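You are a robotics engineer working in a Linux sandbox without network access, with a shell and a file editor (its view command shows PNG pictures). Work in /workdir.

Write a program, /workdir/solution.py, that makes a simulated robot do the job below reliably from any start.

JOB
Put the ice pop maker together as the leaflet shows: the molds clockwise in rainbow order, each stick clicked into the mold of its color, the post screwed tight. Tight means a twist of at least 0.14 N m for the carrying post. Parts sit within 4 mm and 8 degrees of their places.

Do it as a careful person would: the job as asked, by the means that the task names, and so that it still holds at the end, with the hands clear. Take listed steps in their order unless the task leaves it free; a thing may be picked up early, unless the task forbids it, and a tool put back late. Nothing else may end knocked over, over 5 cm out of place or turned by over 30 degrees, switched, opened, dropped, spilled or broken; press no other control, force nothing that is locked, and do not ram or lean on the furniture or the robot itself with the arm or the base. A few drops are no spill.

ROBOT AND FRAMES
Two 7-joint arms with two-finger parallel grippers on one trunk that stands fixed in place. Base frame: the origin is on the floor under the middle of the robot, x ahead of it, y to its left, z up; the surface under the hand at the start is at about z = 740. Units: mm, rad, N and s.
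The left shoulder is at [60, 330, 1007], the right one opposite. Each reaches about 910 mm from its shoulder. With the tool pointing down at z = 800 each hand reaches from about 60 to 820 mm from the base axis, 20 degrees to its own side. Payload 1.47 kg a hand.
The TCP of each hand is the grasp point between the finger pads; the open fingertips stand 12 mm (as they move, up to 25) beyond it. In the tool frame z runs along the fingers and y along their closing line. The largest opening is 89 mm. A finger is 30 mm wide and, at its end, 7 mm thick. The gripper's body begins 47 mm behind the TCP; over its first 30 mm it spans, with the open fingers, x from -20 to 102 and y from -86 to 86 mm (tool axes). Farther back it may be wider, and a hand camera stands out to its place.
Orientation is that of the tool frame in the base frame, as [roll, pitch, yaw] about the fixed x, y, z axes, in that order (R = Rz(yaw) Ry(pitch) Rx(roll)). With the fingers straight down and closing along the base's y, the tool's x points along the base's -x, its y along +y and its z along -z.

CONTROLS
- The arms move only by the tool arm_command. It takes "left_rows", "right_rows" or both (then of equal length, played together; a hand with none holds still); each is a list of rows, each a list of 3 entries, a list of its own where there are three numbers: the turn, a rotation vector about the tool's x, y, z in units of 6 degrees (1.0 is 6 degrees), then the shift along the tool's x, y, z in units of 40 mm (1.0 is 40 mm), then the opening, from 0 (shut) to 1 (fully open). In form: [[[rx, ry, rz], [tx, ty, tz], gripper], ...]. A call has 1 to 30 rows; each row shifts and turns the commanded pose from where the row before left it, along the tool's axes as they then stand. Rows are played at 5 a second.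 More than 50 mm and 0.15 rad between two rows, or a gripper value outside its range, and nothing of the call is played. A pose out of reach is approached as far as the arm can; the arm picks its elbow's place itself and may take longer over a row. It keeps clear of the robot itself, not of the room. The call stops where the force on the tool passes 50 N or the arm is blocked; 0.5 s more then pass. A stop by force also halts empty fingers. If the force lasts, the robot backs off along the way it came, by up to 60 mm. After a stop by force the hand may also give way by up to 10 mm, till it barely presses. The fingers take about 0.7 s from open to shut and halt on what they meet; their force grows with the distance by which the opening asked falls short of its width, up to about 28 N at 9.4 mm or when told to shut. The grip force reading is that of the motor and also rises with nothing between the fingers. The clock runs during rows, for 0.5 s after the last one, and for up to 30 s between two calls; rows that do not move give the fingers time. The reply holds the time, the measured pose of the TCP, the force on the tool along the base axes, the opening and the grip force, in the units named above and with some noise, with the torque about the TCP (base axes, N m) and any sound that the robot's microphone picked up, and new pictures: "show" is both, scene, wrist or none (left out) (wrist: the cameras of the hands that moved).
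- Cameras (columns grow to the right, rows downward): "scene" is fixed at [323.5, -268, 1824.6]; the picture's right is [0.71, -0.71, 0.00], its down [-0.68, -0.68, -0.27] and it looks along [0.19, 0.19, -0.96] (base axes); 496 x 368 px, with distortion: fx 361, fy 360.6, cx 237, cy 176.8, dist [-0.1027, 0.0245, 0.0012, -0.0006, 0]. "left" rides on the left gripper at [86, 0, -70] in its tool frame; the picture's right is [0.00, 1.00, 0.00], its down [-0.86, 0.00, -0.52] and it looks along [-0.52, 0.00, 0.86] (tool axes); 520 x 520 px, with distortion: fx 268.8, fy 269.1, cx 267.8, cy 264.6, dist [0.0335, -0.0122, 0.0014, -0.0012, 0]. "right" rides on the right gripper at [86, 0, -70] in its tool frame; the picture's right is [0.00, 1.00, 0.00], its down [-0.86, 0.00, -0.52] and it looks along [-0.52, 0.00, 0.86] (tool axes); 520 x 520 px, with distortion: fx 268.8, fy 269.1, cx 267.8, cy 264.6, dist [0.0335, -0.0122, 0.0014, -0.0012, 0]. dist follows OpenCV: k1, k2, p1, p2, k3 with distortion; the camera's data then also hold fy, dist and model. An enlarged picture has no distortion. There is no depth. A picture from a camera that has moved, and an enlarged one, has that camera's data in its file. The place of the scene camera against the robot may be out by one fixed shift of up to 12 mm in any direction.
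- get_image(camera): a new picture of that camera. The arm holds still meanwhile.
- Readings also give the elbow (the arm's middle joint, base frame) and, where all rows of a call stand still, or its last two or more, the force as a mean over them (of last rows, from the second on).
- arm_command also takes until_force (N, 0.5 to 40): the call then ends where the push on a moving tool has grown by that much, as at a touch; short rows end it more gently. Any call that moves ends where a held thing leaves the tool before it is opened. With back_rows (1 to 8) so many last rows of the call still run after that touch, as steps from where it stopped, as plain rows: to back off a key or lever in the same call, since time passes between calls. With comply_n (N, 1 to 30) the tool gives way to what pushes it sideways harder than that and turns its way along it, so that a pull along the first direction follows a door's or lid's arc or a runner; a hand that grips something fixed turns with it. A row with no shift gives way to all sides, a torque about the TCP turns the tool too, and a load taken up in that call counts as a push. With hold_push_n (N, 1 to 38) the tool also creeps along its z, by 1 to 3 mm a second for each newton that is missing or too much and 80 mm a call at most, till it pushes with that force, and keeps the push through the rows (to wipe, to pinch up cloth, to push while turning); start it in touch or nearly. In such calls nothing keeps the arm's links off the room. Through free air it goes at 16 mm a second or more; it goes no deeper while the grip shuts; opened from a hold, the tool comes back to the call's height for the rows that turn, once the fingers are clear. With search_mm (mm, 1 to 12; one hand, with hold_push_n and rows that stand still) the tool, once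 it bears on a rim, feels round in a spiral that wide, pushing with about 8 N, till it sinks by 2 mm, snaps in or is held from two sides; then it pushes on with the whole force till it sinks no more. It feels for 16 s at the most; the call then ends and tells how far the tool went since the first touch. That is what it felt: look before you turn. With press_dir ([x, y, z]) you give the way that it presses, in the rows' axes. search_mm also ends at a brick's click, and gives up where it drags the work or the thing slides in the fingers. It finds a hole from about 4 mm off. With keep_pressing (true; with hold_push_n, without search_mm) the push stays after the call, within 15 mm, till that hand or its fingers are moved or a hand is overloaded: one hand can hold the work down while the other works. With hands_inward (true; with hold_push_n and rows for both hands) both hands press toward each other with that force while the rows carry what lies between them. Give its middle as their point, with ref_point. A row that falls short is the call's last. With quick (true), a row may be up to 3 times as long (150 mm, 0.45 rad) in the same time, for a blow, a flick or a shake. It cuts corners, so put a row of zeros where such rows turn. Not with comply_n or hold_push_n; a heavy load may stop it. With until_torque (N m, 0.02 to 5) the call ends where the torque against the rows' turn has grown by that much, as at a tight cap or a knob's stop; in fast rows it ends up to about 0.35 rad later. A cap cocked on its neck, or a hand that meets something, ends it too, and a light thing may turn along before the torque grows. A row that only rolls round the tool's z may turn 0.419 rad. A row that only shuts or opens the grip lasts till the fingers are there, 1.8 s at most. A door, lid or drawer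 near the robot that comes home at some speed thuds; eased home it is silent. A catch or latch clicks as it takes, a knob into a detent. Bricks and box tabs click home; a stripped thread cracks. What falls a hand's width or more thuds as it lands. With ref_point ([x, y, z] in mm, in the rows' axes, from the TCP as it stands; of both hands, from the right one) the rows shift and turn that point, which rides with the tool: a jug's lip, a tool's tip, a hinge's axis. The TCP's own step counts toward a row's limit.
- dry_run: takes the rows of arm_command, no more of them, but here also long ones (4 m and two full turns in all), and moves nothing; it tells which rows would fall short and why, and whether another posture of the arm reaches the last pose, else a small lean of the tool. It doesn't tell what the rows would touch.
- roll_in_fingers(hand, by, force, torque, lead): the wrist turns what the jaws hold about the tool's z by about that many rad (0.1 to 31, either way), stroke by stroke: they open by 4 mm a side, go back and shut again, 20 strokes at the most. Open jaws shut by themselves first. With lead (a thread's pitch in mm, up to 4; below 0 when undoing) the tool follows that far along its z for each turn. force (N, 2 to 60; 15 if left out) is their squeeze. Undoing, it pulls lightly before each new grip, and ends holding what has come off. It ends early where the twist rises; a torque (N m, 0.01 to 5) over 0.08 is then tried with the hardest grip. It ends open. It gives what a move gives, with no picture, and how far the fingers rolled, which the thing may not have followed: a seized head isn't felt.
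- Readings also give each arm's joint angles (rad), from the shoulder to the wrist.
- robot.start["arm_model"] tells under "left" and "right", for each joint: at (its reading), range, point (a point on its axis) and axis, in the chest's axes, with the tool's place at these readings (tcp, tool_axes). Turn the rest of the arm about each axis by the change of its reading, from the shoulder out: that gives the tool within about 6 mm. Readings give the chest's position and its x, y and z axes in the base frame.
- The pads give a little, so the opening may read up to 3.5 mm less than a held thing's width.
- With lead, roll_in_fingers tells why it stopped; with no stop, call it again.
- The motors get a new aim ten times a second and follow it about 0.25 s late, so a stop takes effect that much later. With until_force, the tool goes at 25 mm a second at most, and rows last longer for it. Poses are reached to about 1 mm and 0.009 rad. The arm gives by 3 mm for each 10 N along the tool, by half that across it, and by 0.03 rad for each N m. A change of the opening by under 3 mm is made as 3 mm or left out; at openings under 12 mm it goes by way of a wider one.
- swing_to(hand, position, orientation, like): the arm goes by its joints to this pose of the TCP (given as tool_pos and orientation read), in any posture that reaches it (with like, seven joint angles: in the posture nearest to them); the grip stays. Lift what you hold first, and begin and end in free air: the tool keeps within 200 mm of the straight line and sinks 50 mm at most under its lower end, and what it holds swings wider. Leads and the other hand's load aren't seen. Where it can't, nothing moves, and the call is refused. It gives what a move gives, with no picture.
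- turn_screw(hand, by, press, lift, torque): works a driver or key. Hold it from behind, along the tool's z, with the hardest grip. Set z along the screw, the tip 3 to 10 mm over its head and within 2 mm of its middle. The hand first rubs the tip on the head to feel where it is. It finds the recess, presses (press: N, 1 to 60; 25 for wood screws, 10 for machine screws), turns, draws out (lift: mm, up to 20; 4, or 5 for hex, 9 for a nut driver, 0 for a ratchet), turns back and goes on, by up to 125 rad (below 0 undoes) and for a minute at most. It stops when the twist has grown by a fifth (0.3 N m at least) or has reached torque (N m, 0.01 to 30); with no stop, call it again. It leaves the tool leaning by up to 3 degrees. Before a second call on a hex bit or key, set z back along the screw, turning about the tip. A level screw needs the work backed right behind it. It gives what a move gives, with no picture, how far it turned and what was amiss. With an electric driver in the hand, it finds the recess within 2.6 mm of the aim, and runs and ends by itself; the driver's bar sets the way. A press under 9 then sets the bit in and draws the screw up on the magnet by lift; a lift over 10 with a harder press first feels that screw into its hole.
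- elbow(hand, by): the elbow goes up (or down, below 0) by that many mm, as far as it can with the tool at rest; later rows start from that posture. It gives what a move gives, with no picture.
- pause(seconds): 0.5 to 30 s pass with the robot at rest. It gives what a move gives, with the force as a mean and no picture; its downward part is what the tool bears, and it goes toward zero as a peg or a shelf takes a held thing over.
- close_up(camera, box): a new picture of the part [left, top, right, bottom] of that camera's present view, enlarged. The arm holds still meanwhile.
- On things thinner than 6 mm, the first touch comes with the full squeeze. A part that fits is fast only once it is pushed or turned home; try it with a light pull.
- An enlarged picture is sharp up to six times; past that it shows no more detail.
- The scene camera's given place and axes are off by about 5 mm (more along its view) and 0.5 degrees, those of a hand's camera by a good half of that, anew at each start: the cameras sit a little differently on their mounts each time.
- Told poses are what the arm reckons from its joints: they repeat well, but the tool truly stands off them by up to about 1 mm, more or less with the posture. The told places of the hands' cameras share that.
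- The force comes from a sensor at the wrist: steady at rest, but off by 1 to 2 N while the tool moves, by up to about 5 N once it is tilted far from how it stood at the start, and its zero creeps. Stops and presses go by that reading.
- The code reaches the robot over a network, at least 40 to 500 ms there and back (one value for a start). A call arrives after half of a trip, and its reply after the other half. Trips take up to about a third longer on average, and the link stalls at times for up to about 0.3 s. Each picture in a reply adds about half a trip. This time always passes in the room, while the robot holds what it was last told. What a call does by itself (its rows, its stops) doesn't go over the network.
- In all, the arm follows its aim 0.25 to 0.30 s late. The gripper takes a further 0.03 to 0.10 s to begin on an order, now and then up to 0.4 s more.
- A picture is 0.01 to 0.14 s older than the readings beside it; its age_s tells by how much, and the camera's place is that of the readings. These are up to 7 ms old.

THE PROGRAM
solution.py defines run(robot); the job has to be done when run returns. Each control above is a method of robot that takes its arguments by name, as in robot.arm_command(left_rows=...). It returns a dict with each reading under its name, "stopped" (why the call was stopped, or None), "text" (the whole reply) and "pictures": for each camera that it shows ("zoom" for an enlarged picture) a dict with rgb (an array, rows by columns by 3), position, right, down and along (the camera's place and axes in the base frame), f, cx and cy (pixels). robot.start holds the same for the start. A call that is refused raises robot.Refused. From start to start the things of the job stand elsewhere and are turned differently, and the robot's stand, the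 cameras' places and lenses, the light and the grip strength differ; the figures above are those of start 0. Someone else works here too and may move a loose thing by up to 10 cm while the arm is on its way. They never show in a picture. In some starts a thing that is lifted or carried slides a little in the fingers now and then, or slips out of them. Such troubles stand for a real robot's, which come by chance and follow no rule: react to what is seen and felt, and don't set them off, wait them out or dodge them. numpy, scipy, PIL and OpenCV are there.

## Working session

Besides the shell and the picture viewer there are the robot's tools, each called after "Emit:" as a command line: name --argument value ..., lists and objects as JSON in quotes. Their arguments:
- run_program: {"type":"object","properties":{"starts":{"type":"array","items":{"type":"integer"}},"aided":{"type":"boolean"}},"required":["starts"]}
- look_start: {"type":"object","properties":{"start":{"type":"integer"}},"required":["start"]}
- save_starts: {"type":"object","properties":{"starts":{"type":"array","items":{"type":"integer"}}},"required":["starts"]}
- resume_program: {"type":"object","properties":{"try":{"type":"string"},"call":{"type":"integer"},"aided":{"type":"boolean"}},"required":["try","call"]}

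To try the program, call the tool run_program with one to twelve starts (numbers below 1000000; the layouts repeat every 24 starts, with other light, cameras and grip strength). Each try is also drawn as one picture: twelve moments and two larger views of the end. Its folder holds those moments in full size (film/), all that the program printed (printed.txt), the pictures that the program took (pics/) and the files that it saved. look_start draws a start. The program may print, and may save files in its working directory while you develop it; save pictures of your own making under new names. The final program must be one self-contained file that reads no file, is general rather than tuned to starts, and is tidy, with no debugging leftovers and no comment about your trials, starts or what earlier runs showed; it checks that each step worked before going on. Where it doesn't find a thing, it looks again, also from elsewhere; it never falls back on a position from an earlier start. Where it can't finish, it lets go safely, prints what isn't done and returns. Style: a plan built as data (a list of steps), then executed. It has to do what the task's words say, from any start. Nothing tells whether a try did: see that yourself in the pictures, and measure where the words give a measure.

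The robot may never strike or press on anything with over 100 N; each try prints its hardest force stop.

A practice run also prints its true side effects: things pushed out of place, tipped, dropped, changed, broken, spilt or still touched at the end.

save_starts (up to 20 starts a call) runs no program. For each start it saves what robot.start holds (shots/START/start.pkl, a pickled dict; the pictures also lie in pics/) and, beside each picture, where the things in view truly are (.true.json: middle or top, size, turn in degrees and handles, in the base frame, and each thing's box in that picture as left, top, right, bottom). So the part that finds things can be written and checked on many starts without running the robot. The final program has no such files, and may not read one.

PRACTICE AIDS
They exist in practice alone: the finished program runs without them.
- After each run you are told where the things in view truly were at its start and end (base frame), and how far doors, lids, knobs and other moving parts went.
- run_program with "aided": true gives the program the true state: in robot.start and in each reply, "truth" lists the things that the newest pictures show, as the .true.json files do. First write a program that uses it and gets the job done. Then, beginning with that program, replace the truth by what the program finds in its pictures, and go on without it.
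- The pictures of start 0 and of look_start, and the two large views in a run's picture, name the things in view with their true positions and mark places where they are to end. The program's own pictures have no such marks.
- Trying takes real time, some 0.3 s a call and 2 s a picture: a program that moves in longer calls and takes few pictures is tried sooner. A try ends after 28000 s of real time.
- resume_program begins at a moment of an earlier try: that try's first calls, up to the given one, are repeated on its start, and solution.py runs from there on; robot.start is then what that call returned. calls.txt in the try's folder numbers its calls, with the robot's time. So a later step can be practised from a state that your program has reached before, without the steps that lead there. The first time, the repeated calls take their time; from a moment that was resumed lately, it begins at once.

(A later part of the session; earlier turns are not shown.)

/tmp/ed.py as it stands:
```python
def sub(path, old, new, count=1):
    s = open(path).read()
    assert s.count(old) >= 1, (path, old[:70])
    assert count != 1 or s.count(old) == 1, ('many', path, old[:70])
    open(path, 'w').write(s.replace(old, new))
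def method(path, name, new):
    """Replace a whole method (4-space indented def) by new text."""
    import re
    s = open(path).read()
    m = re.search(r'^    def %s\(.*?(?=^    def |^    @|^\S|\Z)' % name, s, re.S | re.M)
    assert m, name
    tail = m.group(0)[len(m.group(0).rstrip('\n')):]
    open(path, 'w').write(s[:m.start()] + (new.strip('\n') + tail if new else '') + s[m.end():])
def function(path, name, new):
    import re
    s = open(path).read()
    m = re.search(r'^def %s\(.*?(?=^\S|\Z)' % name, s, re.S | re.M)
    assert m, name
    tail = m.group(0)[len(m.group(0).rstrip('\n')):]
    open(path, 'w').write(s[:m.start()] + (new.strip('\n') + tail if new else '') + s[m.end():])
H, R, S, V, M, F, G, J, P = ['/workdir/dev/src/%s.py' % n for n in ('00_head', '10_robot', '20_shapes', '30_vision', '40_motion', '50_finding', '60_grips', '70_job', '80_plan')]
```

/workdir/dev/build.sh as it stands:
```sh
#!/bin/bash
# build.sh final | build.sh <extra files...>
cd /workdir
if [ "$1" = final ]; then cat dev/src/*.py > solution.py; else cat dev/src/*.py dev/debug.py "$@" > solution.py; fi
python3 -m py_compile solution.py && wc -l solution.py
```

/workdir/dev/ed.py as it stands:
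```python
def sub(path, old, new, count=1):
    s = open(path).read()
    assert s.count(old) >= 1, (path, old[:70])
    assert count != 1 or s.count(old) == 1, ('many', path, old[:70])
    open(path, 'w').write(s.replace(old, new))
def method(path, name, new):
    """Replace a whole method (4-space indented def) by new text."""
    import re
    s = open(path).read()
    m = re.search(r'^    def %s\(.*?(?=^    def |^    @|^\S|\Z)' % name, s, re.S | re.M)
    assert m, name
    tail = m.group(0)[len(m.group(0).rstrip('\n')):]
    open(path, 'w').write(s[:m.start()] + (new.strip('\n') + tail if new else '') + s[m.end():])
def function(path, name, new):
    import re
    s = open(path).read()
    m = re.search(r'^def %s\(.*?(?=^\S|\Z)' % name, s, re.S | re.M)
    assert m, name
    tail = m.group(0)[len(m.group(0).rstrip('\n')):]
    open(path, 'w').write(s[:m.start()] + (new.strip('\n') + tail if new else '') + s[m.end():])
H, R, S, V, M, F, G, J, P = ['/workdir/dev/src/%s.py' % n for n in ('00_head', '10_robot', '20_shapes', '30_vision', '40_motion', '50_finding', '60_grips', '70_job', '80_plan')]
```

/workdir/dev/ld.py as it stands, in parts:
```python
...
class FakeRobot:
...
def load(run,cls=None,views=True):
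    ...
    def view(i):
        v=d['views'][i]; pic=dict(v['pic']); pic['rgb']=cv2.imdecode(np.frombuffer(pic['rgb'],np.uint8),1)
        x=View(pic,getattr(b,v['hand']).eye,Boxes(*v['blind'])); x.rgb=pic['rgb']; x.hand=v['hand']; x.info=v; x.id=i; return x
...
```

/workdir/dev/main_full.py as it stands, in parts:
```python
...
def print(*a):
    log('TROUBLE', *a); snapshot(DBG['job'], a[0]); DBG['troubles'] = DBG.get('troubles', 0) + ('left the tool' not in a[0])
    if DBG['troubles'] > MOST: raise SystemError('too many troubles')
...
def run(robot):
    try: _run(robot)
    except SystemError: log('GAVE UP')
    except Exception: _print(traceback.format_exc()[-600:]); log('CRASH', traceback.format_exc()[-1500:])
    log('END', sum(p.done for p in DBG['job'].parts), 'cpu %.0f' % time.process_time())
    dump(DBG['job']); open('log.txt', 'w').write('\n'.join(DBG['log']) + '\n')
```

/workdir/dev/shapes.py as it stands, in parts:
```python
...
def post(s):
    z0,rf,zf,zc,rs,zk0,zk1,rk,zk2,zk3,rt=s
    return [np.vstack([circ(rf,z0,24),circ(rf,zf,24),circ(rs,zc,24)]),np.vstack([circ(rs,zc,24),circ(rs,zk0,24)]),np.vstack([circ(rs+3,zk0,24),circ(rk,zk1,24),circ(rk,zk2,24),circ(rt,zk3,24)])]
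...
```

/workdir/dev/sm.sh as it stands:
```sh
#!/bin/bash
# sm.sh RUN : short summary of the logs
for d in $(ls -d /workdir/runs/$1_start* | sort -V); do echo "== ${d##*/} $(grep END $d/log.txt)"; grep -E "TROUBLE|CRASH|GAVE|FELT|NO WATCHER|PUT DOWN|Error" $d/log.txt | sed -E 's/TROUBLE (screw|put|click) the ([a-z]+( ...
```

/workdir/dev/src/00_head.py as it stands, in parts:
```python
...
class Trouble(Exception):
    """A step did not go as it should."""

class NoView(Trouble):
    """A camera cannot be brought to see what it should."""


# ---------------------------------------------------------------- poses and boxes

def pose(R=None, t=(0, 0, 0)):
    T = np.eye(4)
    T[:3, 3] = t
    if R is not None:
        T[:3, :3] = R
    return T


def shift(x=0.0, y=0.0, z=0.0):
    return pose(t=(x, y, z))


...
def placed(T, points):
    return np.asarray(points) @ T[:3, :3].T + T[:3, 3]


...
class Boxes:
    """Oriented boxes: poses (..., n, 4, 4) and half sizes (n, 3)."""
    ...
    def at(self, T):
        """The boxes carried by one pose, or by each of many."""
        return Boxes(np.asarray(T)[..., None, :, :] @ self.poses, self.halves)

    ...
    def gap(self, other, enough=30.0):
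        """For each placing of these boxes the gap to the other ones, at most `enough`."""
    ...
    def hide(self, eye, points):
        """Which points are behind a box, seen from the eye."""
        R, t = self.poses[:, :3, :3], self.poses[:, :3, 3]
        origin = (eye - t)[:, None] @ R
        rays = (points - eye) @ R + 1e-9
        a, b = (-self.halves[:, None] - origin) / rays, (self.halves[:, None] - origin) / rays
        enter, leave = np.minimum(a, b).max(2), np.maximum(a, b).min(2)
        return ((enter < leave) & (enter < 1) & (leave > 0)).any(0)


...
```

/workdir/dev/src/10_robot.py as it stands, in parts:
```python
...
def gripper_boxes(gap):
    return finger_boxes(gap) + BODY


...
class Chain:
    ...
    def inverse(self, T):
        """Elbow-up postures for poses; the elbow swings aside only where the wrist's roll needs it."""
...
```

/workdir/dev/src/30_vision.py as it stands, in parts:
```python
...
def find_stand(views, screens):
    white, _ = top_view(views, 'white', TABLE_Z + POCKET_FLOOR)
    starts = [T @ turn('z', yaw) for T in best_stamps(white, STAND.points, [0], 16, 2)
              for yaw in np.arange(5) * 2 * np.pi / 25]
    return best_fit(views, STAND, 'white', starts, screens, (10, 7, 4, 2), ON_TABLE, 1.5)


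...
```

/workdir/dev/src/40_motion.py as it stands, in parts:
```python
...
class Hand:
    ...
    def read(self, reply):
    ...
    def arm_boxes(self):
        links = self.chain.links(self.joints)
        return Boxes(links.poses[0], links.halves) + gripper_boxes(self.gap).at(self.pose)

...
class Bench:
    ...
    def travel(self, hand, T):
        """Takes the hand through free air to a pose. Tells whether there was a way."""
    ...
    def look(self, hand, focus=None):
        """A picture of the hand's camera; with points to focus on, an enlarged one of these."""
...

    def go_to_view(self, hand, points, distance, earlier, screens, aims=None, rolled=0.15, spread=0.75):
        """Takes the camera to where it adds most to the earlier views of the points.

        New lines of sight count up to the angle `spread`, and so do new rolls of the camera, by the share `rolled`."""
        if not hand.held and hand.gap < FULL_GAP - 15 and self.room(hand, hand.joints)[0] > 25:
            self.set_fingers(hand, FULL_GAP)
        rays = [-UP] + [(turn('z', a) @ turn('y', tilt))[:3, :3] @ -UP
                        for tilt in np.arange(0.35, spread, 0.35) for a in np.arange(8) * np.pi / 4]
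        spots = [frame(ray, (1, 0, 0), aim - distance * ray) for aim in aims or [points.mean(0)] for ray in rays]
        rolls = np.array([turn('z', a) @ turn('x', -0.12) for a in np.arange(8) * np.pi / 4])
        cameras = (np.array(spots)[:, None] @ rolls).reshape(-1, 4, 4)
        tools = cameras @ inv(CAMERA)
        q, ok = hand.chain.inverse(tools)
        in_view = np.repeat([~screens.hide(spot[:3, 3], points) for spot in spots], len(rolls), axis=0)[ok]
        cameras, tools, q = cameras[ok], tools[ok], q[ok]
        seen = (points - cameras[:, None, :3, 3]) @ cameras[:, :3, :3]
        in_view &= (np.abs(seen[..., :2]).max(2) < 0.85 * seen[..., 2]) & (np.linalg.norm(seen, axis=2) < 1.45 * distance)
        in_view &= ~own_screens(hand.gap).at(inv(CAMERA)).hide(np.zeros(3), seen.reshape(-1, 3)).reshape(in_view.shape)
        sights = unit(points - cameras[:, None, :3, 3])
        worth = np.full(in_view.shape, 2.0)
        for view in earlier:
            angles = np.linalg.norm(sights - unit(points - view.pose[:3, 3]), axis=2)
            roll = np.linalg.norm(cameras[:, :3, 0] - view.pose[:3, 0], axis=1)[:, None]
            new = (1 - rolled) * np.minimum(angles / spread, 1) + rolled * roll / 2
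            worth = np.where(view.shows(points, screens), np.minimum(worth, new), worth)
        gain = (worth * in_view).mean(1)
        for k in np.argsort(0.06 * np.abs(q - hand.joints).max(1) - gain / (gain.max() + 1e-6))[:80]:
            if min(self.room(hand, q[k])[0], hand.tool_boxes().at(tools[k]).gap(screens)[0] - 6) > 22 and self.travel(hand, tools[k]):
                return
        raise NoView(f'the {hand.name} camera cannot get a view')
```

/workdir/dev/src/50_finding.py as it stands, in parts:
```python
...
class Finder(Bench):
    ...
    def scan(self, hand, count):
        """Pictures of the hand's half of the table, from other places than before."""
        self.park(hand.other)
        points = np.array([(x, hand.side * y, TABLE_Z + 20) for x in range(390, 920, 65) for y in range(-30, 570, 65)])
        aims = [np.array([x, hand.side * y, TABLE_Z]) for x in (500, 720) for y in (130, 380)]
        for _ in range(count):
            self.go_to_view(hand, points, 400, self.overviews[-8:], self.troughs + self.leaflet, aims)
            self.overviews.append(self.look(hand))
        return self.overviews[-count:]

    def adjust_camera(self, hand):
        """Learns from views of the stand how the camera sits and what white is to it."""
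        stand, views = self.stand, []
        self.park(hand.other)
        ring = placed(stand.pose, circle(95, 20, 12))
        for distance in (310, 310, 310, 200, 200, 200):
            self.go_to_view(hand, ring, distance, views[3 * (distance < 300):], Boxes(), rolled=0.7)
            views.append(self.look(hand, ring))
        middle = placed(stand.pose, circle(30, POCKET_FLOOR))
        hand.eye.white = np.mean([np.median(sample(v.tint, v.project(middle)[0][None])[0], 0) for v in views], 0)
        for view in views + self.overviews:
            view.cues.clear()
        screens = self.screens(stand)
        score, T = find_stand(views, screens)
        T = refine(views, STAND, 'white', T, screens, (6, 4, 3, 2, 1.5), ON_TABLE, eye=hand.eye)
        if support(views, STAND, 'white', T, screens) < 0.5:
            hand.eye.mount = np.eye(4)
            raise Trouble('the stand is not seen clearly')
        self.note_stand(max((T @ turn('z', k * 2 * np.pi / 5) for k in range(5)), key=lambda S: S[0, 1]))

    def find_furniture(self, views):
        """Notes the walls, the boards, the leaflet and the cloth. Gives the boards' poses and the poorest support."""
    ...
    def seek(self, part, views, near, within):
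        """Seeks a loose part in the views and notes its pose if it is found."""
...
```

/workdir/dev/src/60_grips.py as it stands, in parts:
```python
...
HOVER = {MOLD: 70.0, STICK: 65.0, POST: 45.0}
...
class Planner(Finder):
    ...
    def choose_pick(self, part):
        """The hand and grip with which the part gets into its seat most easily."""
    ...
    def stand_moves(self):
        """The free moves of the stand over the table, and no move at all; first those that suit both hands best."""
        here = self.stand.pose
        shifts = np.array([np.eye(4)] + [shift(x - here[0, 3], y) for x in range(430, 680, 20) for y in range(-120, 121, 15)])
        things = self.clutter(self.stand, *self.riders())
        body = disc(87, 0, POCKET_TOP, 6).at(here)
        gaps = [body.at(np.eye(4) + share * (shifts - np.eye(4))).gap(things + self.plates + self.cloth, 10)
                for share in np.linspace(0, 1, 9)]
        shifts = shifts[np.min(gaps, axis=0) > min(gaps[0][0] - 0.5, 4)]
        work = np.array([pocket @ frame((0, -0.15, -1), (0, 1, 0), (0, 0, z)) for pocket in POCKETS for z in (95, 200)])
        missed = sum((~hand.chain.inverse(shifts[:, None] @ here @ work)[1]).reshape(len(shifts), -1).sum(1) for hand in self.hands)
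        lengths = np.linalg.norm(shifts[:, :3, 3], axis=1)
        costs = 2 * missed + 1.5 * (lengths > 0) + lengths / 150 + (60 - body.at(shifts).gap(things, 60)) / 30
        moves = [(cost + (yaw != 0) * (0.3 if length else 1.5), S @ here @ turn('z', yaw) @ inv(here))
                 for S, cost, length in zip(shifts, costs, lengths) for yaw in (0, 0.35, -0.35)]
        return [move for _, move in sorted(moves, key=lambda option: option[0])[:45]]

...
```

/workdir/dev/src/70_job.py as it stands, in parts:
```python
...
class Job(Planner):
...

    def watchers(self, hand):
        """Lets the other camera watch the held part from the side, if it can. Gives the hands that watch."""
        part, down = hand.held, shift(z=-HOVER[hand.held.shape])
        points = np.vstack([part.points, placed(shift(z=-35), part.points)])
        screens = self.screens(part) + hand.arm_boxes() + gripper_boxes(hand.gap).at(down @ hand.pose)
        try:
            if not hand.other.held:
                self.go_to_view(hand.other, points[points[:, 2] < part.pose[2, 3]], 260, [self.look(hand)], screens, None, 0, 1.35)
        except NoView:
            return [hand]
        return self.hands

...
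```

Emit:
run_program --starts '[1,4,5,6,7,8,9,10]' --aided true

```text
start 1: the program ran to its end; ended at 266 s after 153 calls; force stops 0; side effects: none; picture: runs/014_start1/film.png
truly, at the start (base frame, mm): ice pop stand middle [575.0, -75.0, 757.0], turned 70.0 degrees; red mold middle [575.0, 388.0, 752.0], turned -1.0 degrees; orange mold middle [553.0, 270.0, 789.0], turned 5.0 degrees; yellow mold middle [614.0, 311.0, 789.0], turned -121.0 degrees; green mold middle [699.0, 141.0, 789.0], turned -2.0 degrees; blue mold middle [480.0, 210.0, 752.0], turned -124.0 degrees; red stick middle [496.0, -399.0, 757.0], turned -45.0 degrees; orange stick middle [654.0, -436.0, 765.0], turned -151.0 degrees; yellow stick middle [514.0, -328.0, 757.0], turned 102.0 degrees; green stick middle [635.0, -274.0, 765.0], turned -8.0 degrees; blue stick middle [523.0, -245.0, 765.0], turned -147.0 degrees; carrying post middle [750.0, 338.0, 754.0], turned -135.0 degrees; stick board middle [641.0, -329.0, 774.0], turned -89.0 degrees; mold board middle [631.0, 201.0, 750.0], turned -88.0 degrees
truly, at the end (base frame, mm): ice pop stand middle [575.0, -75.0, 757.0], turned 70.0 degrees; red mold middle [575.0, 388.0, 752.0], turned -1.0 degrees; orange mold middle [553.0, 270.0, 789.0], turned 5.0 degrees; yellow mold middle [614.0, 311.0, 789.0], turned -121.0 degrees; green mold middle [699.0, 141.0, 789.0], turned -2.0 degrees; blue mold middle [480.0, 210.0, 752.0], turned -124.0 degrees; red stick middle [496.0, -399.0, 757.0], turned -45.0 degrees; orange stick middle [654.0, -436.0, 765.0], turned -151.0 degrees; yellow stick middle [514.0, -328.0, 757.0], turned 102.0 degrees; green stick middle [635.0, -274.0, 765.0], turned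 -8.0 degrees; blue stick middle [523.0, -245.0, 765.0], turned -147.0 degrees; carrying post middle [750.0, 338.0, 754.0], turned -135.0 degrees; stick board middle [641.0, -329.0, 774.0], turned -89.0 degrees; mold board middle [631.0, 201.0, 750.0], turned -88.0 degrees

start 4: the program ran to its end; ended at 253 s after 122 calls; force stops 0; side effects: none; picture: runs/014_start4/film.png
truly, at the start (base frame, mm): ice pop stand middle [648.0, -117.0, 757.0], turned -9.0 degrees; red mold middle [631.0, 131.0, 789.0], turned -100.0 degrees; orange mold middle [639.0, 223.0, 789.0], turned 169.0 degrees; yellow mold middle [556.0, 219.0, 789.0], turned -99.0 degrees; green mold middle [542.0, 56.0, 789.0], turned 128.0 degrees; blue mold middle [569.0, 124.0, 789.0], turned -69.0 degrees; red stick middle [517.0, -445.0, 760.0], turned -51.0 degrees; orange stick middle [728.0, -326.0, 765.0], turned -23.0 degrees; yellow stick middle [580.0, -370.0, 803.0], turned -86.0 degrees; green stick middle [576.0, -302.0, 803.0], turned -86.0 degrees; blue stick middle [729.0, -426.0, 766.0], turned 18.0 degrees; carrying post middle [706.0, 203.0, 759.0], turned 22.0 degrees; stick board middle [630.0, -367.0, 774.0], turned -86.0 degrees; mold board middle [611.0, 150.0, 750.0], turned -101.0 degrees
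truly, at the end (base frame, mm): ice pop stand middle [648.0, -117.0, 757.0], turned -9.0 degrees; red mold middle [631.0, 131.0, 789.0], turned -100.0 degrees; orange mold middle [639.0, 223.0, 789.0], turned 169.0 degrees; yellow mold middle [556.0, 219.0, 789.0], turned -99.0 degrees; green mold middle [542.0, 56.0, 789.0], turned 128.0 degrees; blue mold middle [569.0, 124.0, 789.0], turned -69.0 degrees; red stick middle [517.0, -445.0, 760.0], turned -51.0 degrees; orange stick middle [728.0, -326.0, 765.0], turned -23.0 degrees; yellow stick middle [580.0, -370.0, 803.0], turned -86.0 degrees; green stick middle [576.0, -302.0, 803.0], turned -86.0 degrees; blue stick middle [729.0, -426.0, 766.0], turned 18.0 degrees; carrying post middle [706.0, 203.0, 759.0], turned 22.0 degrees; mold board middle [611.0, 150.0, 750.0], turned -101.0 degrees; stick board middle [630.0, -367.0, 774.0], turned -86.0 degrees; ice pop leaflet middle [910.0, -122.0, 873.0], turned -86.0 degrees
~~^^^^^^^^^^^^^^^^^^^^^^^^^^^^^^^^^^^^^^^^^^^^^^^^^^^^^^^^^^^^^^^^^^^^^^^^^
  File "solution.py", line 972, in go_to_view
    for k in np.argsort(0.06 * np.abs(q - hand.joints).max(1) - gain / (gain.max() + 1e-6))[:80]:
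                                                                        ~~~~~~~~^^
    return umr_maximum(a, axis, None, out, keepdims, initial, where)
ValueError: zero-size array to reduction operation maximum which has no identity

start 5: the program ran to its end; ended at 298 s after 156 calls; force stops 0; side effects: none; picture: runs/014_start5/film.png
truly, at the start (base frame, mm): ice pop stand middle [652.0, 63.0, 757.0], turned -95.0 degrees; red mold middle [638.0, 307.0, 789.0], turned 119.0 degrees; orange mold middle [686.0, 202.0, 789.0], turned 109.0 degrees; yellow mold middle [716.0, 388.0, 789.0], turned -169.0 degrees; green mold middle [640.0, 496.0, 752.0], turned 3.0 degrees; blue mold middle [818.0, 153.0, 752.0], turned -136.0 degrees; red stick middle [565.0, -208.0, 758.0], turned 57.0 degrees; orange stick middle [689.0, -102.0, 765.0], turned -31.0 degrees; yellow stick middle [638.0, -203.0, 803.0], turned -90.0 degrees; green stick middle [659.0, -345.0, 762.0], turned -73.0 degrees; blue stick middle [779.0, -228.0, 765.0], turned 0.0 degrees; carrying post middle [839.0, 399.0, 754.0], turned 4.0 degrees; stick board middle [688.0, -203.0, 774.0], turned -90.0 degrees; mold board middle [693.0, 307.0, 750.0], turned -89.0 degrees
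truly, at the end (base frame, mm): ice pop stand middle [652.0, 63.0, 757.0], turned -95.0 degrees; red mold middle [638.0, 307.0, 789.0], turned 119.0 degrees; orange mold middle [686.0, 202.0, 789.0], turned 109.0 degrees; yellow mold middle [716.0, 388.0, 789.0], turned -169.0 degrees; green mold middle [640.0, 496.0, 752.0], turned 3.0 degrees; blue mold middle [818.0, 153.0, 752.0], turned -136.0 degrees; red stick middle [565.0, -208.0, 758.0], turned 57.0 degrees; orange stick middle [689.0, -102.0, 765.0], turned -31.0 degrees; yellow stick middle [638.0, -203.0, 803.0], turned -90.0 degrees; green stick middle [659.0, -345.0, 762.0], turned -73.0 degrees; blue stick middle [779.0, -228.0, 765.0], turned 0.0 degrees; carrying post middle [839.0, 399.0, 754.0], turned 4.0 degrees; mold board middle [693.0, 307.0, 750.0], turned -89.0 degrees

start 6: the program ran to its end; ended at 303 s after 153 calls; force stops 0; side effects: none; picture: runs/014_start6/film.png
truly, at the start (base frame, mm): ice pop stand middle [528.0, -35.0, 757.0], turned -84.0 degrees; red mold middle [638.0, 260.0, 789.0], turned -104.0 degrees; orange mold middle [590.0, 203.0, 789.0], turned 88.0 degrees; yellow mold middle [573.0, 313.0, 789.0], turned 131.0 degrees; green mold middle [727.0, 134.0, 764.0], turned -96.0 degrees; blue mold middle [538.0, 207.0, 789.0], turned -2.0 degrees; red stick middle [461.0, -337.0, 757.0], turned 63.0 degrees; orange stick middle [588.0, -389.0, 765.0], turned 145.0 degrees; yellow stick middle [538.0, -303.0, 803.0], turned -90.0 degrees; green stick middle [593.0, -198.0, 765.0], turned 147.0 degrees; blue stick middle [461.0, -238.0, 761.0], turned 168.0 degrees; carrying post middle [693.0, 300.0, 758.0], turned 140.0 degrees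; mold board middle [588.0, 207.0, 750.0], turned -90.0 degrees; stick board middle [588.0, -303.0, 774.0], turned -90.0 degrees
truly, at the end (base frame, mm): ice pop stand middle [528.0, -35.0, 757.0], turned -84.0 degrees; red mold middle [638.0, 260.0, 789.0], turned -104.0 degrees; orange mold middle [590.0, 203.0, 789.0], turned 88.0 degrees; yellow mold middle [573.0, 313.0, 789.0], turned 131.0 degrees; green mold middle [727.0, 134.0, 764.0], turned -96.0 degrees; blue mold middle [538.0, 207.0, 789.0], turned -2.0 degrees; red stick middle [461.0, -337.0, 757.0], turned 63.0 degrees; orange stick middle [588.0, -389.0, 765.0], turned 145.0 degrees; yellow stick middle [538.0, -303.0, 803.0], turned -90.0 degrees; green stick middle [593.0, -198.0, 765.0], turned 147.0 degrees; blue stick middle [461.0, -238.0, 761.0], turned 168.0 degrees; carrying post middle [693.0, 300.0, 758.0], turned 140.0 degrees; stick board middle [588.0, -303.0, 774.0], turned -90.0 degrees; mold board middle [588.0, 207.0, 750.0], turned -90.0 degrees

start 7: the program did not end by itself; ended at 271 s after 147 calls; force stops 0; side effects: none; picture: runs/014_start7/film.png
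truly, at the start (base frame, mm): ice pop stand middle [509.0, 2.0, 757.0], turned 117.0 degrees; red mold middle [745.0, 320.0, 759.0], turned -99.0 degrees; orange mold middle [433.0, 190.0, 752.0], turned 127.0 degrees; yellow mold middle [421.0, 406.0, 752.0], turned 76.0 degrees; green mold middle [573.0, 451.0, 761.0], turned 92.0 degrees; blue mold middle [677.0, 197.0, 789.0], turned -142.0 degrees; red stick middle [464.0, -214.0, 760.0], turned -127.0 degrees; orange stick middle [586.0, -306.0, 785.0], turned -89.0 degrees; yellow stick middle [451.0, -285.0, 760.0], turned -156.0 degrees; green stick middle [597.0, -170.0, 765.0], turned -176.0 degrees; blue stick middle [715.0, -242.0, 760.0], turned 151.0 degrees; carrying post middle [627.0, 361.0, 759.0], turned -21.0 degrees; mold board middle [588.0, 257.0, 750.0], turned -90.0 degrees; stick board middle [588.0, -253.0, 774.0], turned -90.0 degrees
truly, at the end (base frame, mm): ice pop stand middle [509.0, 2.0, 757.0], turned 117.0 degrees; red mold middle [745.0, 320.0, 759.0], turned -99.0 degrees; orange mold middle [433.0, 190.0, 752.0], turned 127.0 degrees; yellow mold middle [421.0, 406.0, 752.0], turned 76.0 degrees; green mold middle [573.0, 451.0, 761.0], turned 92.0 degrees; blue mold middle [677.0, 197.0, 789.0], turned -142.0 degrees; red stick middle [464.0, -214.0, 760.0], turned -127.0 degrees; orange stick middle [586.0, -306.0, 785.0], turned -89.0 degrees; yellow stick middle [451.0, -285.0, 760.0], turned -156.0 degrees; green stick middle [597.0, -170.0, 765.0], turned -176.0 degrees; blue stick middle [715.0, -242.0, 760.0], turned 151.0 degrees; carrying post middle [627.0, 361.0, 759.0], turned -21.0 degrees; stick board middle [588.0, -253.0, 774.0], turned -90.0 degrees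; mold board middle [588.0, 257.0, 750.0], turned -90.0 degrees; ice pop leaflet middle [854.0, -29.0, 873.0], turned -94.0 degrees

start 8: the program ran to its end; ended at 285 s after 153 calls; force stops 0; side effects: none; picture: runs/014_start8/film.png
truly, at the start (base frame, mm): ice pop stand middle [635.0, -8.0, 757.0], turned -92.0 degrees; red mold middle [668.0, 154.0, 789.0], turned -154.0 degrees; orange mold middle [530.0, 135.0, 752.0], turned -90.0 degrees; yellow mold middle [740.0, 169.0, 789.0], turned -25.0 degrees; green mold middle [540.0, 246.0, 752.0], turned -104.0 degrees; blue mold middle [824.0, 407.0, 761.0], turned -57.0 degrees; red stick middle [596.0, -389.0, 764.0], turned 17.0 degrees; orange stick middle [804.0, -224.0, 761.0], turned -25.0 degrees; yellow stick middle [599.0, -269.0, 765.0], turned -19.0 degrees; green stick middle [689.0, -194.0, 765.0], turned -7.0 degrees; blue stick middle [782.0, -333.0, 765.0], turned 157.0 degrees; carrying post middle [774.0, 264.0, 759.0], turned 34.0 degrees; stick board middle [690.0, -257.0, 774.0], turned -85.0 degrees; mold board middle [688.0, 257.0, 750.0], turned -90.0 degrees
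truly, at the end (base frame, mm): ice pop stand middle [635.0, -8.0, 757.0], turned -92.0 degrees; red mold middle [668.0, 154.0, 789.0], turned -154.0 degrees; orange mold middle [530.0, 135.0, 752.0], turned -90.0 degrees; yellow mold middle [740.0, 169.0, 789.0], turned -25.0 degrees; green mold middle [540.0, 246.0, 752.0], turned -104.0 degrees; blue mold middle [824.0, 407.0, 761.0], turned -57.0 degrees; red stick middle [596.0, -389.0, 764.0], turned 17.0 degrees; orange stick middle [804.0, -224.0, 761.0], turned -25.0 degrees; yellow stick middle [599.0, -269.0, 765.0], turned -19.0 degrees; green stick middle [689.0, -194.0, 765.0], turned -7.0 degrees; blue stick middle [782.0, -333.0, 765.0], turned 157.0 degrees; carrying post middle [774.0, 264.0, 759.0], turned 34.0 degrees; stick board middle [690.0, -257.0, 774.0], turned -85.0 degrees; mold board middle [688.0, 257.0, 750.0], turned -90.0 degrees

start 9: the program ran to its end; ended at 309 s after 158 calls; force stops 0; side effects: none; picture: runs/014_start9/film.png
truly, at the start (base frame, mm): ice pop stand middle [636.0, -101.0, 757.0], turned 160.0 degrees; red mold middle [485.0, 153.0, 761.0], turned -178.0 degrees; orange mold middle [599.0, 114.0, 789.0], turned -133.0 degrees; yellow mold middle [488.0, 280.0, 752.0], turned -100.0 degrees; green mold middle [544.0, 55.0, 789.0], turned 166.0 degrees; blue mold middle [783.0, 120.0, 752.0], turned 89.0 degrees; red stick middle [536.0, -437.0, 765.0], turned 31.0 degrees; orange stick middle [645.0, -468.0, 765.0], turned -139.0 degrees; yellow stick middle [516.0, -339.0, 757.0], turned -104.0 degrees; green stick middle [732.0, -293.0, 765.0], turned 173.0 degrees; blue stick middle [646.0, -311.0, 765.0], turned -5.0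 degrees; carrying post middle [727.0, 46.0, 759.0], turned 17.0 degrees; mold board middle [638.0, 157.0, 750.0], turned -90.0 degrees; stick board middle [638.0, -353.0, 774.0], turned -90.0 degrees
truly, at the end (base frame, mm): ice pop stand middle [636.0, -101.0, 757.0], turned 160.0 degrees; red mold middle [485.0, 153.0, 761.0], turned -178.0 degrees; orange mold middle [599.0, 114.0, 789.0], turned -133.0 degrees; yellow mold middle [488.0, 280.0, 752.0], turned -100.0 degrees; green mold middle [544.0, 55.0, 789.0], turned 166.0 degrees; blue mold middle [783.0, 120.0, 752.0], turned 89.0 degrees; red stick middle [536.0, -437.0, 765.0], turned 31.0 degrees; orange stick middle [645.0, -468.0, 765.0], turned -139.0 degrees; yellow stick middle [516.0, -339.0, 757.0], turned -104.0 degrees; green stick middle [732.0, -293.0, 765.0], turned 173.0 degrees; blue stick middle [646.0, -311.0, 765.0], turned -5.0 degrees; carrying post middle [727.0, 46.0, 759.0], turned 17.0 degrees; stick board middle [638.0, -353.0, 774.0], turned -90.0 degrees; mold board middle [638.0, 157.0, 750.0], turned -90.0 degrees

start 10: the program ran to its end; ended at 312 s after 150 calls; force stops 0; side effects: none; picture: runs/014_start10/film.png
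truly, at the start (base frame, mm): ice pop stand middle [645.0, 10.0, 757.0], turned -5.0 degrees; red mold middle [658.0, 186.0, 789.0], turned 85.0 degrees; orange mold middle [478.0, 171.0, 752.0], turned 102.0 degrees; yellow mold middle [564.0, 306.0, 789.0], turned -124.0 degrees; green mold middle [714.0, 187.0, 789.0], turned 66.0 degrees; blue mold middle [714.0, 265.0, 789.0], turned 53.0 degrees; red stick middle [539.0, -353.0, 765.0], turned 163.0 degrees; orange stick middle [529.0, -142.0, 757.0], turned -123.0 degrees; yellow stick middle [505.0, -246.0, 757.0], turned 125.0 degrees; green stick middle [765.0, -322.0, 765.0], turned -6.0 degrees; blue stick middle [628.0, -365.0, 765.0], turned 168.0 degrees; carrying post middle [582.0, 241.0, 758.0], turned 167.0 degrees; stick board middle [638.0, -253.0, 774.0], turned -90.0 degrees
truly, at the end (base frame, mm): ice pop stand middle [645.0, 10.0, 757.0], turned -5.0 degrees; red mold middle [658.0, 186.0, 789.0], turned 85.0 degrees; orange mold middle [478.0, 171.0, 752.0], turned 102.0 degrees; yellow mold middle [564.0, 306.0, 789.0], turned -124.0 degrees; green mold middle [714.0, 187.0, 789.0], turned 66.0 degrees; blue mold middle [714.0, 265.0, 789.0], turned 53.0 degrees; red stick middle [539.0, -353.0, 765.0], turned 163.0 degrees; orange stick middle [529.0, -142.0, 757.0], turned -123.0 degrees; yellow stick middle [505.0, -246.0, 757.0], turned 125.0 degrees; green stick middle [765.0, -322.0, 765.0], turned -6.0 degrees; blue stick middle [628.0, -365.0, 765.0], turned 168.0 degrees; carrying post middle [582.0, 241.0, 758.0], turned 167.0 degrees; stick board middle [638.0, -253.0, 774.0], turned -90.0 degrees; mold board middle [639.0, 266.0, 750.0], turned -91.0 degrees
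```

```bash
cd /workdir; dev/sm.sh 014 110 | uniq -f2 -c | head -30; cat runs/014_start7/printed.txt | tail -5 | cut -c1-200
```

```text
      1 == 014_start1 [ 266 #153] END 0 cpu 41
      1 [  42 #25] TROUBLE find the things: the right camera cannot get a view
      1 [  87 #50] TROUBLE find the things: the right camera cannot get a view
      1 [ 131 #76] TROUBLE find the things: the right camera cannot get a view
      1 [ 175 #102] TROUBLE find the things: the right camera cannot get a view
      1 [ 223 #128] TROUBLE find the things: the right camera cannot get a view
      1 [ 264 #152] TROUBLE find the things: the right camera cannot get a view
      1 [ 266 #153] TROUBLE not done: screw the post tight
      1 [ 266 #153] TROUBLE not done: put the red mold in its pocket
      1 [ 266 #153] GAVE UP
      1 == 014_start4 [ 253 #122] END 0 cpu 40
      1 [  49 #24] TROUBLE find the things: the right camera cannot get a view
      1 [  84 #43] TROUBLE find the things: the right camera cannot get a view
      1 [ 125 #63] TROUBLE find the things: the right camera cannot get a view
      1 [ 167 #83] TROUBLE find the things: the right camera cannot get a view
      1 [ 209 #102] TROUBLE find the things: the right camera cannot get a view
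      1 [ 253 #122] CRASH Traceback (most recent call last):
      1 ValueError: zero-size array to reduction operation maximum which has no identity
      1 == 014_start5 [ 298 #156] END 0 cpu 44
      1 [  46 #25] TROUBLE find the things: the right camera cannot get a view
      1 [ 100 #52] TROUBLE find the things: the right camera cannot get a view
      1 [ 148 #77] TROUBLE find the things: the right camera cannot get a view
      1 [ 197 #103] TROUBLE find the things: the right camera cannot get a view
      1 [ 250 #130] TROUBLE find the things: the right camera cannot get a view
      1 [ 294 #155] TROUBLE find the things: the right camera cannot get a view
      1 [ 298 #156] TROUBLE not done: screw the post tight
      1 [ 298 #156] TROUBLE not done: put the red mold in its pocket
      1 [ 298 #156] GAVE UP
      1 == 014_start6 [ 303 #153] END 0 cpu 44
      1 [  45 #24] TROUBLE find the things: the right camera cannot get a viewgrep: /workdir/runs/014_start7/log.txt: No such file or directory
grep: /workdir/runs/014_start7/log.txt: No such file or directory
```

```bash
cd /workdir && ls -la runs/014_start7 | head; tail -4 runs/014_start7/calls.txt; tail -3 runs/014_start6/calls.txt; grep -c REFUSED runs/014_start*/log.txt; ls runs/014_start7/pics | wc -l; ls runs/014_start6/pics | wc -l; du -sh runs; df -h /workdir | tail -1; free -m | head -2
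```

```text
total 1536
drwxr-xr-x  4 agent agent    4096 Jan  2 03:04 .
drwxr-xr-x 48 agent agent    4096 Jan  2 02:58 ..
-rw-r--r--  1 agent agent    2970 Jan  1  1970 calls.txt
drwxr-xr-x  2 agent agent    4096 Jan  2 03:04 film
-rw-r--r--  1 agent agent 1446531 Jan  1  1970 film.png
drwxr-xr-x  2 agent agent    4096 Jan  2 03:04 pics
-rw-r--r--  1 agent agent       0 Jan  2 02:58 printed.txt
-rw-r--r--  1 agent agent  100358 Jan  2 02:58 solution.py
144 267.2 s swing_to
145 267.4 s get_image
146 271.0 s swing_to
147 271.1 s get_image
151 299.7 s swing_to
152 299.9 s close_up
153 303.0 s swing_to
runs/014_start1/log.txt:0
runs/014_start10/log.txt:0
runs/014_start4/log.txt:0
runs/014_start5/log.txt:0
runs/014_start6/log.txt:0
runs/014_start8/log.txt:0
runs/014_start9/log.txt:0
132
138
2.1G	runs
/dev/vda        252G  3.5G   78G   5% /
               total        used        free      shared  buff/cache   available
Mem:            3984         342        3671          13         190        3642
```

```bash
cd /workdir && cat > /tmp/e4.py <<'E'
exec(open('/workdir/dev/ed.py').read())
sub(F, """        for distance in (310, 310, 310, 200, 200, 200):
            self.go_to_view(hand, ring, distance, views[3 * (distance < 300):], Boxes(), rolled=0.7)
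            views.append(self.look(hand, ring))
""", """        for distance in (330, 260, 330, 260, 290):
            if self.find_view(hand, ring, distance, views, Boxes(), rolled=0.7):
                views.append(self.look(hand, ring))
        if len(views) < 3:
            raise Trouble(f'the {hand.name} camera cannot get round the stand')
""")
sub(F, """            self.go_to_view(hand, points, 400, self.overviews[-8:], self.troughs + self.leaflet, aims)
            self.overviews.append(self.look(hand))
""", """            self.go_to_view(hand, points, 400, self.overviews, self.troughs + self.leaflet, aims)
            self.overviews = self.overviews[-7:] + [self.look(hand)]
""")
sub(M, "    def go_to_view(self, hand, points, distance, earlier, screens, aims=None, rolled=0.15, spread=0.75):\n        \"\"\"Takes the camera to where it adds most to the earlier views of the points.",
 "    def find_view(self, hand, points, distance, earlier, screens, aims=None, rolled=0.15, spread=0.75):\n        \"\"\"Takes the camera to where it adds most to the earlier views of the points. Tells whether it got anywhere.")
sub(M, "gain / (gain.max() + 1e-6))[:80]:", "gain / gain.max(initial=1e-6))[:80]:")
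sub(M, """self.travel(hand, tools[k]):
                return
        raise NoView(f'the {hand.name} camera cannot get a view')
""", """self.travel(hand, tools[k]):
                return True
        return False

    def go_to_view(self, hand, points, distance, *more):
        if not any(self.find_view(hand, points, distance + extra, *more) for extra in (0, 70, -40)):
            raise Trouble(f'the {hand.name} camera cannot get a view')
""")
sub(M, "        cameras, tools, q = cameras[ok], tools[ok], q[ok]\n", "        cameras, tools, q = cameras[ok], tools[ok], q[ok]\n")
sub(M, "        q, ok = hand.chain.inverse(tools)\n", "        q, ok = hand.chain.inverse(tools)\n        if not ok.any():\n            return False\n")
sub(H, '''

class NoView(Trouble):
    """A camera cannot be brought to see what it should."""
''', '')
method(J, 'watchers', '''
    def watchers(self, hand):
        """Lets the other camera watch the held part from the side, if it can. Gives the hands that watch."""
        part, down = hand.held, shift(z=-HOVER[hand.held.shape])
        points = np.vstack([part.points, placed(shift(z=-35), part.points)])
        points = points[points[:, 2] < part.pose[2, 3]]
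        screens = self.screens(part) + hand.arm_boxes() + gripper_boxes(hand.gap).at(down @ hand.pose)
        if hand.other.held or self.find_view(hand.other, points, 260, [self.look(hand)], screens, rolled=0, spread=1.35):
            return self.hands
        return [hand]
''')
MF='/workdir/dev/main_full.py'
sub(MF, "'cpu %.0f' % time.process_time())", "'cpu %.0f' % time.process_time(), 'MB', __import__('resource').getrusage(0).ru_maxrss // 1024)")
E
python3 /tmp/e4.py && dev/build.sh dev/main_full.py && rm -rf runs/01[0-2]_*/pics runs/014_* runs/00*/pics
```

```text
1922 solution.py
```

Emit:
run_program --starts '[1,4]' --aided true

```text
start 1: the program ran to its end; ended at 968 s after 550 calls; force stops 0; side effects: none; picture: runs/015_start1/film.png
truly, at the start (base frame, mm): ice pop stand middle [575.0, -75.0, 757.0], turned 70.0 degrees; red mold middle [575.0, 388.0, 752.0], turned -1.0 degrees; orange mold middle [553.0, 270.0, 789.0], turned 5.0 degrees; yellow mold middle [614.0, 311.0, 789.0], turned -121.0 degrees; green mold middle [699.0, 141.0, 789.0], turned -2.0 degrees; blue mold middle [480.0, 210.0, 752.0], turned -124.0 degrees; red stick middle [496.0, -399.0, 757.0], turned -45.0 degrees; orange stick middle [654.0, -436.0, 765.0], turned -151.0 degrees; yellow stick middle [514.0, -328.0, 757.0], turned 102.0 degrees; green stick middle [635.0, -274.0, 765.0], turned -8.0 degrees; blue stick middle [523.0, -245.0, 765.0], turned -147.0 degrees; carrying post middle [750.0, 338.0, 754.0], turned -135.0 degrees; stick board middle [641.0, -329.0, 774.0], turned -89.0 degrees; mold board middle [631.0, 201.0, 750.0], turned -88.0 degrees
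truly, at the end (base frame, mm): ice pop stand middle [530.0, -31.0, 757.0], turned 70.0 degrees; red mold middle [588.0, -15.0, 788.0], turned -73.0 degrees; orange mold middle [564.0, -79.0, 788.0], turned -146.0 degrees; yellow mold middle [495.0, -77.0, 788.0], turned -37.0 degrees; green mold middle [475.0, -11.0, 788.0], turned -110.0 degrees; blue mold middle [533.0, 28.0, 788.0], turned -2.0 degrees; red stick middle [588.0, -15.0, 823.0], turned 106.0 degrees; orange stick middle [564.0, -79.0, 823.0], turned 34.0 degrees; yellow stick middle [495.0, -77.0, 823.0], turned -36.0 degrees; green stick middle [475.0, -11.0, 823.0], turned -109.0 degrees; blue stick middle [533.0, 28.0, 823.0], turned 178.0 degrees; carrying post middle [530.0, -31.0, 834.0], turned -177.0 degrees; stick board middle [641.0, -329.0, 774.0], turned -89.0 degrees; mold board middle [631.0, 201.0, 750.0], turned -88.0 degrees

start 4: the program ran to its end; ended at 1074 s after 499 calls; force stops 0; side effects: none; picture: runs/015_start4/film.png
truly, at the start (base frame, mm): ice pop stand middle [648.0, -117.0, 757.0], turned -9.0 degrees; red mold middle [631.0, 131.0, 789.0], turned -100.0 degrees; orange mold middle [639.0, 223.0, 789.0], turned 169.0 degrees; yellow mold middle [556.0, 219.0, 789.0], turned -99.0 degrees; green mold middle [542.0, 56.0, 789.0], turned 128.0 degrees; blue mold middle [569.0, 124.0, 789.0], turned -69.0 degrees; red stick middle [517.0, -445.0, 760.0], turned -51.0 degrees; orange stick middle [728.0, -326.0, 765.0], turned -23.0 degrees; yellow stick middle [580.0, -370.0, 803.0], turned -86.0 degrees; green stick middle [576.0, -302.0, 803.0], turned -86.0 degrees; blue stick middle [729.0, -426.0, 766.0], turned 18.0 degrees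; carrying post middle [706.0, 203.0, 759.0], turned 22.0 degrees; stick board middle [630.0, -367.0, 774.0], turned -86.0 degrees; mold board middle [611.0, 150.0, 750.0], turned -101.0 degrees
truly, at the end (base frame, mm): ice pop stand middle [398.0, -64.0, 757.0], turned -10.0 degrees; red mold middle [457.0, -56.0, 788.0], turned -82.0 degrees; orange mold middle [424.0, -117.0, 788.0], turned 26.0 degrees; yellow mold middle [356.0, -104.0, 788.0], turned 134.0 degrees; green mold middle [347.0, -36.0, 788.0], turned -118.0 degrees; blue mold middle [409.0, -5.0, 788.0], turned -10.0 degrees; red stick middle [457.0, -56.0, 823.0], turned 99.0 degrees; orange stick middle [424.0, -117.0, 823.0], turned 28.0 degrees; yellow stick middle [356.0, -104.0, 823.0], turned 134.0 degrees; green stick middle [347.0, -36.0, 823.0], turned 61.0 degrees; blue stick middle [409.0, -5.0, 823.0], turned 170.0 degrees; carrying post middle [398.0, -64.0, 834.0], turned 40.0 degrees; stick board middle [630.0, -367.0, 774.0], turned -86.0 degrees; mold board middle [611.0, 150.0, 750.0], turned -101.0 degrees
```

```bash
cd /workdir; dev/sm.sh 015 130; grep -h -E "lowered" runs/015_*/log.txt | awk '{printf "%s ", $(NF-3)=="lowered"?$(NF-2):$0}' | grep -o "lowered [-0-9.]*" | cut -d' ' -f2 | tr '\n' ' '; echo; grep -h -E "slid|hold |stand False" runs/015_start4/log.txt | cut -c1-140; grep -c REFUSED runs/015_*/log.txt;  awk -F'[#\\]]' '$2>=50 && $2<=85' runs/015_start4/log.txt | cut -c1-130 | sed 's/  */ /g' | head -14
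```

```text
== 015_start1 [ 968 #550] END 11 cpu 106 MB 622
== 015_start4 [1074 #499] END 11 cpu 122 MB 623
[ 210 #90] post: the stand is not where it was
[ 816 #358] FELT 0.8 [-0.9  3.3  7.9] [ 3.  -0.5  5.8] [ 1.8 -0.5 -0.1] time: 816.0
6.3 0.5 0.6 -0.5 0.2 0.8 3.1 2.1 3.3 4.0 2.9 5.8 0.9 0.9 0.3 0.2 -0.0 2.0 6.6 2.2 2.9 2.1 
[ 131 #48] hold left w50 play7 cost0.2 z27 lean0 [ 0.  0. -1.]
[ 158 #61] slid left stand w50 play7 cost0.2 z27 lean0 [ -32.9 -197.3    0. ] [-0.  -0.  -0.1]
[ 206 #87] hold left w50 play7 cost1.3 z27 lean36 [-0.1 -0.6 -0.8]
[ 217 #94] stand False [33] [0. 0. 0.] [-0.  0.  0.] err [ 49.7 -49.2   0. ] tilt 0/0
[ 223 #99] hold left w50 play7 cost1.7 z27 lean42 [-0.1 -0.7 -0.7]
runs/015_start1/log.txt:2
runs/015_start4/log.txt:1
[ 158 #61] stand True [24] [-1.7 -1.9 0. ] [ 0. 0. -0.] err [-0.9 0.9 0. ] tilt 0/0
[ 158 #61] slid left stand w50 play7 cost0.2 z27 lean0 [ -32.9 -197.3 0. ] [-0. -0. -0.1]
[ 158 #61] pick post left w14 play7 cost2.4 z-0 lean90 tilt 4
[ 174 #69] pass left w32 play6 cost0.3 z60 lean0 [440.1 19.9 847.2]
[ 184 #75] grip left [27, 28] gap 14.0 score 0.68 moved [-0.4 -0.1 -1.5] [3.1 0.7 0.2] err [ 0. -1. 1.3] tilt 42/42
[ 197 #83] grip right [29, 30] gap 32.0 score 0.73 moved [ 0.3 -0.5 -1.1] [-0.8 -0.4 -0. ] err [0.4 0.6 0.4] tilt 42/42
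```

```bash
cd /workdir && cat > /tmp/e5.py <<'E'
exec(open('/workdir/dev/ed.py').read())
sub(H, """        R, t = self.poses[:, :3, :3], self.poses[:, :3, 3]
""", """        if len(points) > 4000:
            return np.concatenate([self.hide(eye, some) for some in np.array_split(points, len(points) // 2000)])
        R, t = self.poses[:, :3, :3], self.poses[:, :3, 3]
""")
sub(G, "        costs = 2 * missed + 1.5 * (lengths > 0) + lengths / 150 + (60 - body.at(shifts).gap(things, 60)) / 30\n",
"""        near_edge = np.maximum(485 - (shifts @ here)[:, 0, 3], 0) / 20
        costs = 2 * missed + near_edge + 1.5 * (lengths > 0) + lengths / 150 + (60 - body.at(shifts).gap(things, 60)) / 30
""")
E
python3 /tmp/e5.py && dev/build.sh dev/main_full.py && cat > dev/t6.py <<'E'
import resource
mb=lambda s: print(s,resource.getrusage(0).ru_maxrss//1024)
mb('start'); exec(open('dev/ld.py').read()); mb('import')
b=load('015_start4'); mb('load')
V=[b.view(i) for i in range(8)]; mb('views')
for n,T in b.d['views'][20]['things'].items(): b.by[n].pose=T
find_stand(V,Boxes()); mb('stand'); b.find_furniture(V); mb('furn')
b.seek(b.molds[0],V,b.molds[0].pose[:3,3],300); mb('seek'); b.seek(b.post,V,b.post.pose[:3,3],300); mb('seek')
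b.stand_moves(); mb('moves')
for p in b.post,b.molds[0],b.sticks[0]:
    try: b.choose_pick(p)
    except Trouble as e: print(e)
    mb('pick')
E
python3 dev/t6.py | tr '\n' ';'
```

```text
1925 solution.py
start 10;import 217;load 217;views 217;stand 217;furn 223;seek 235;seek 237;moves 237;pick 264;pick 264;there is no way to take the red stick;pick 270;
```

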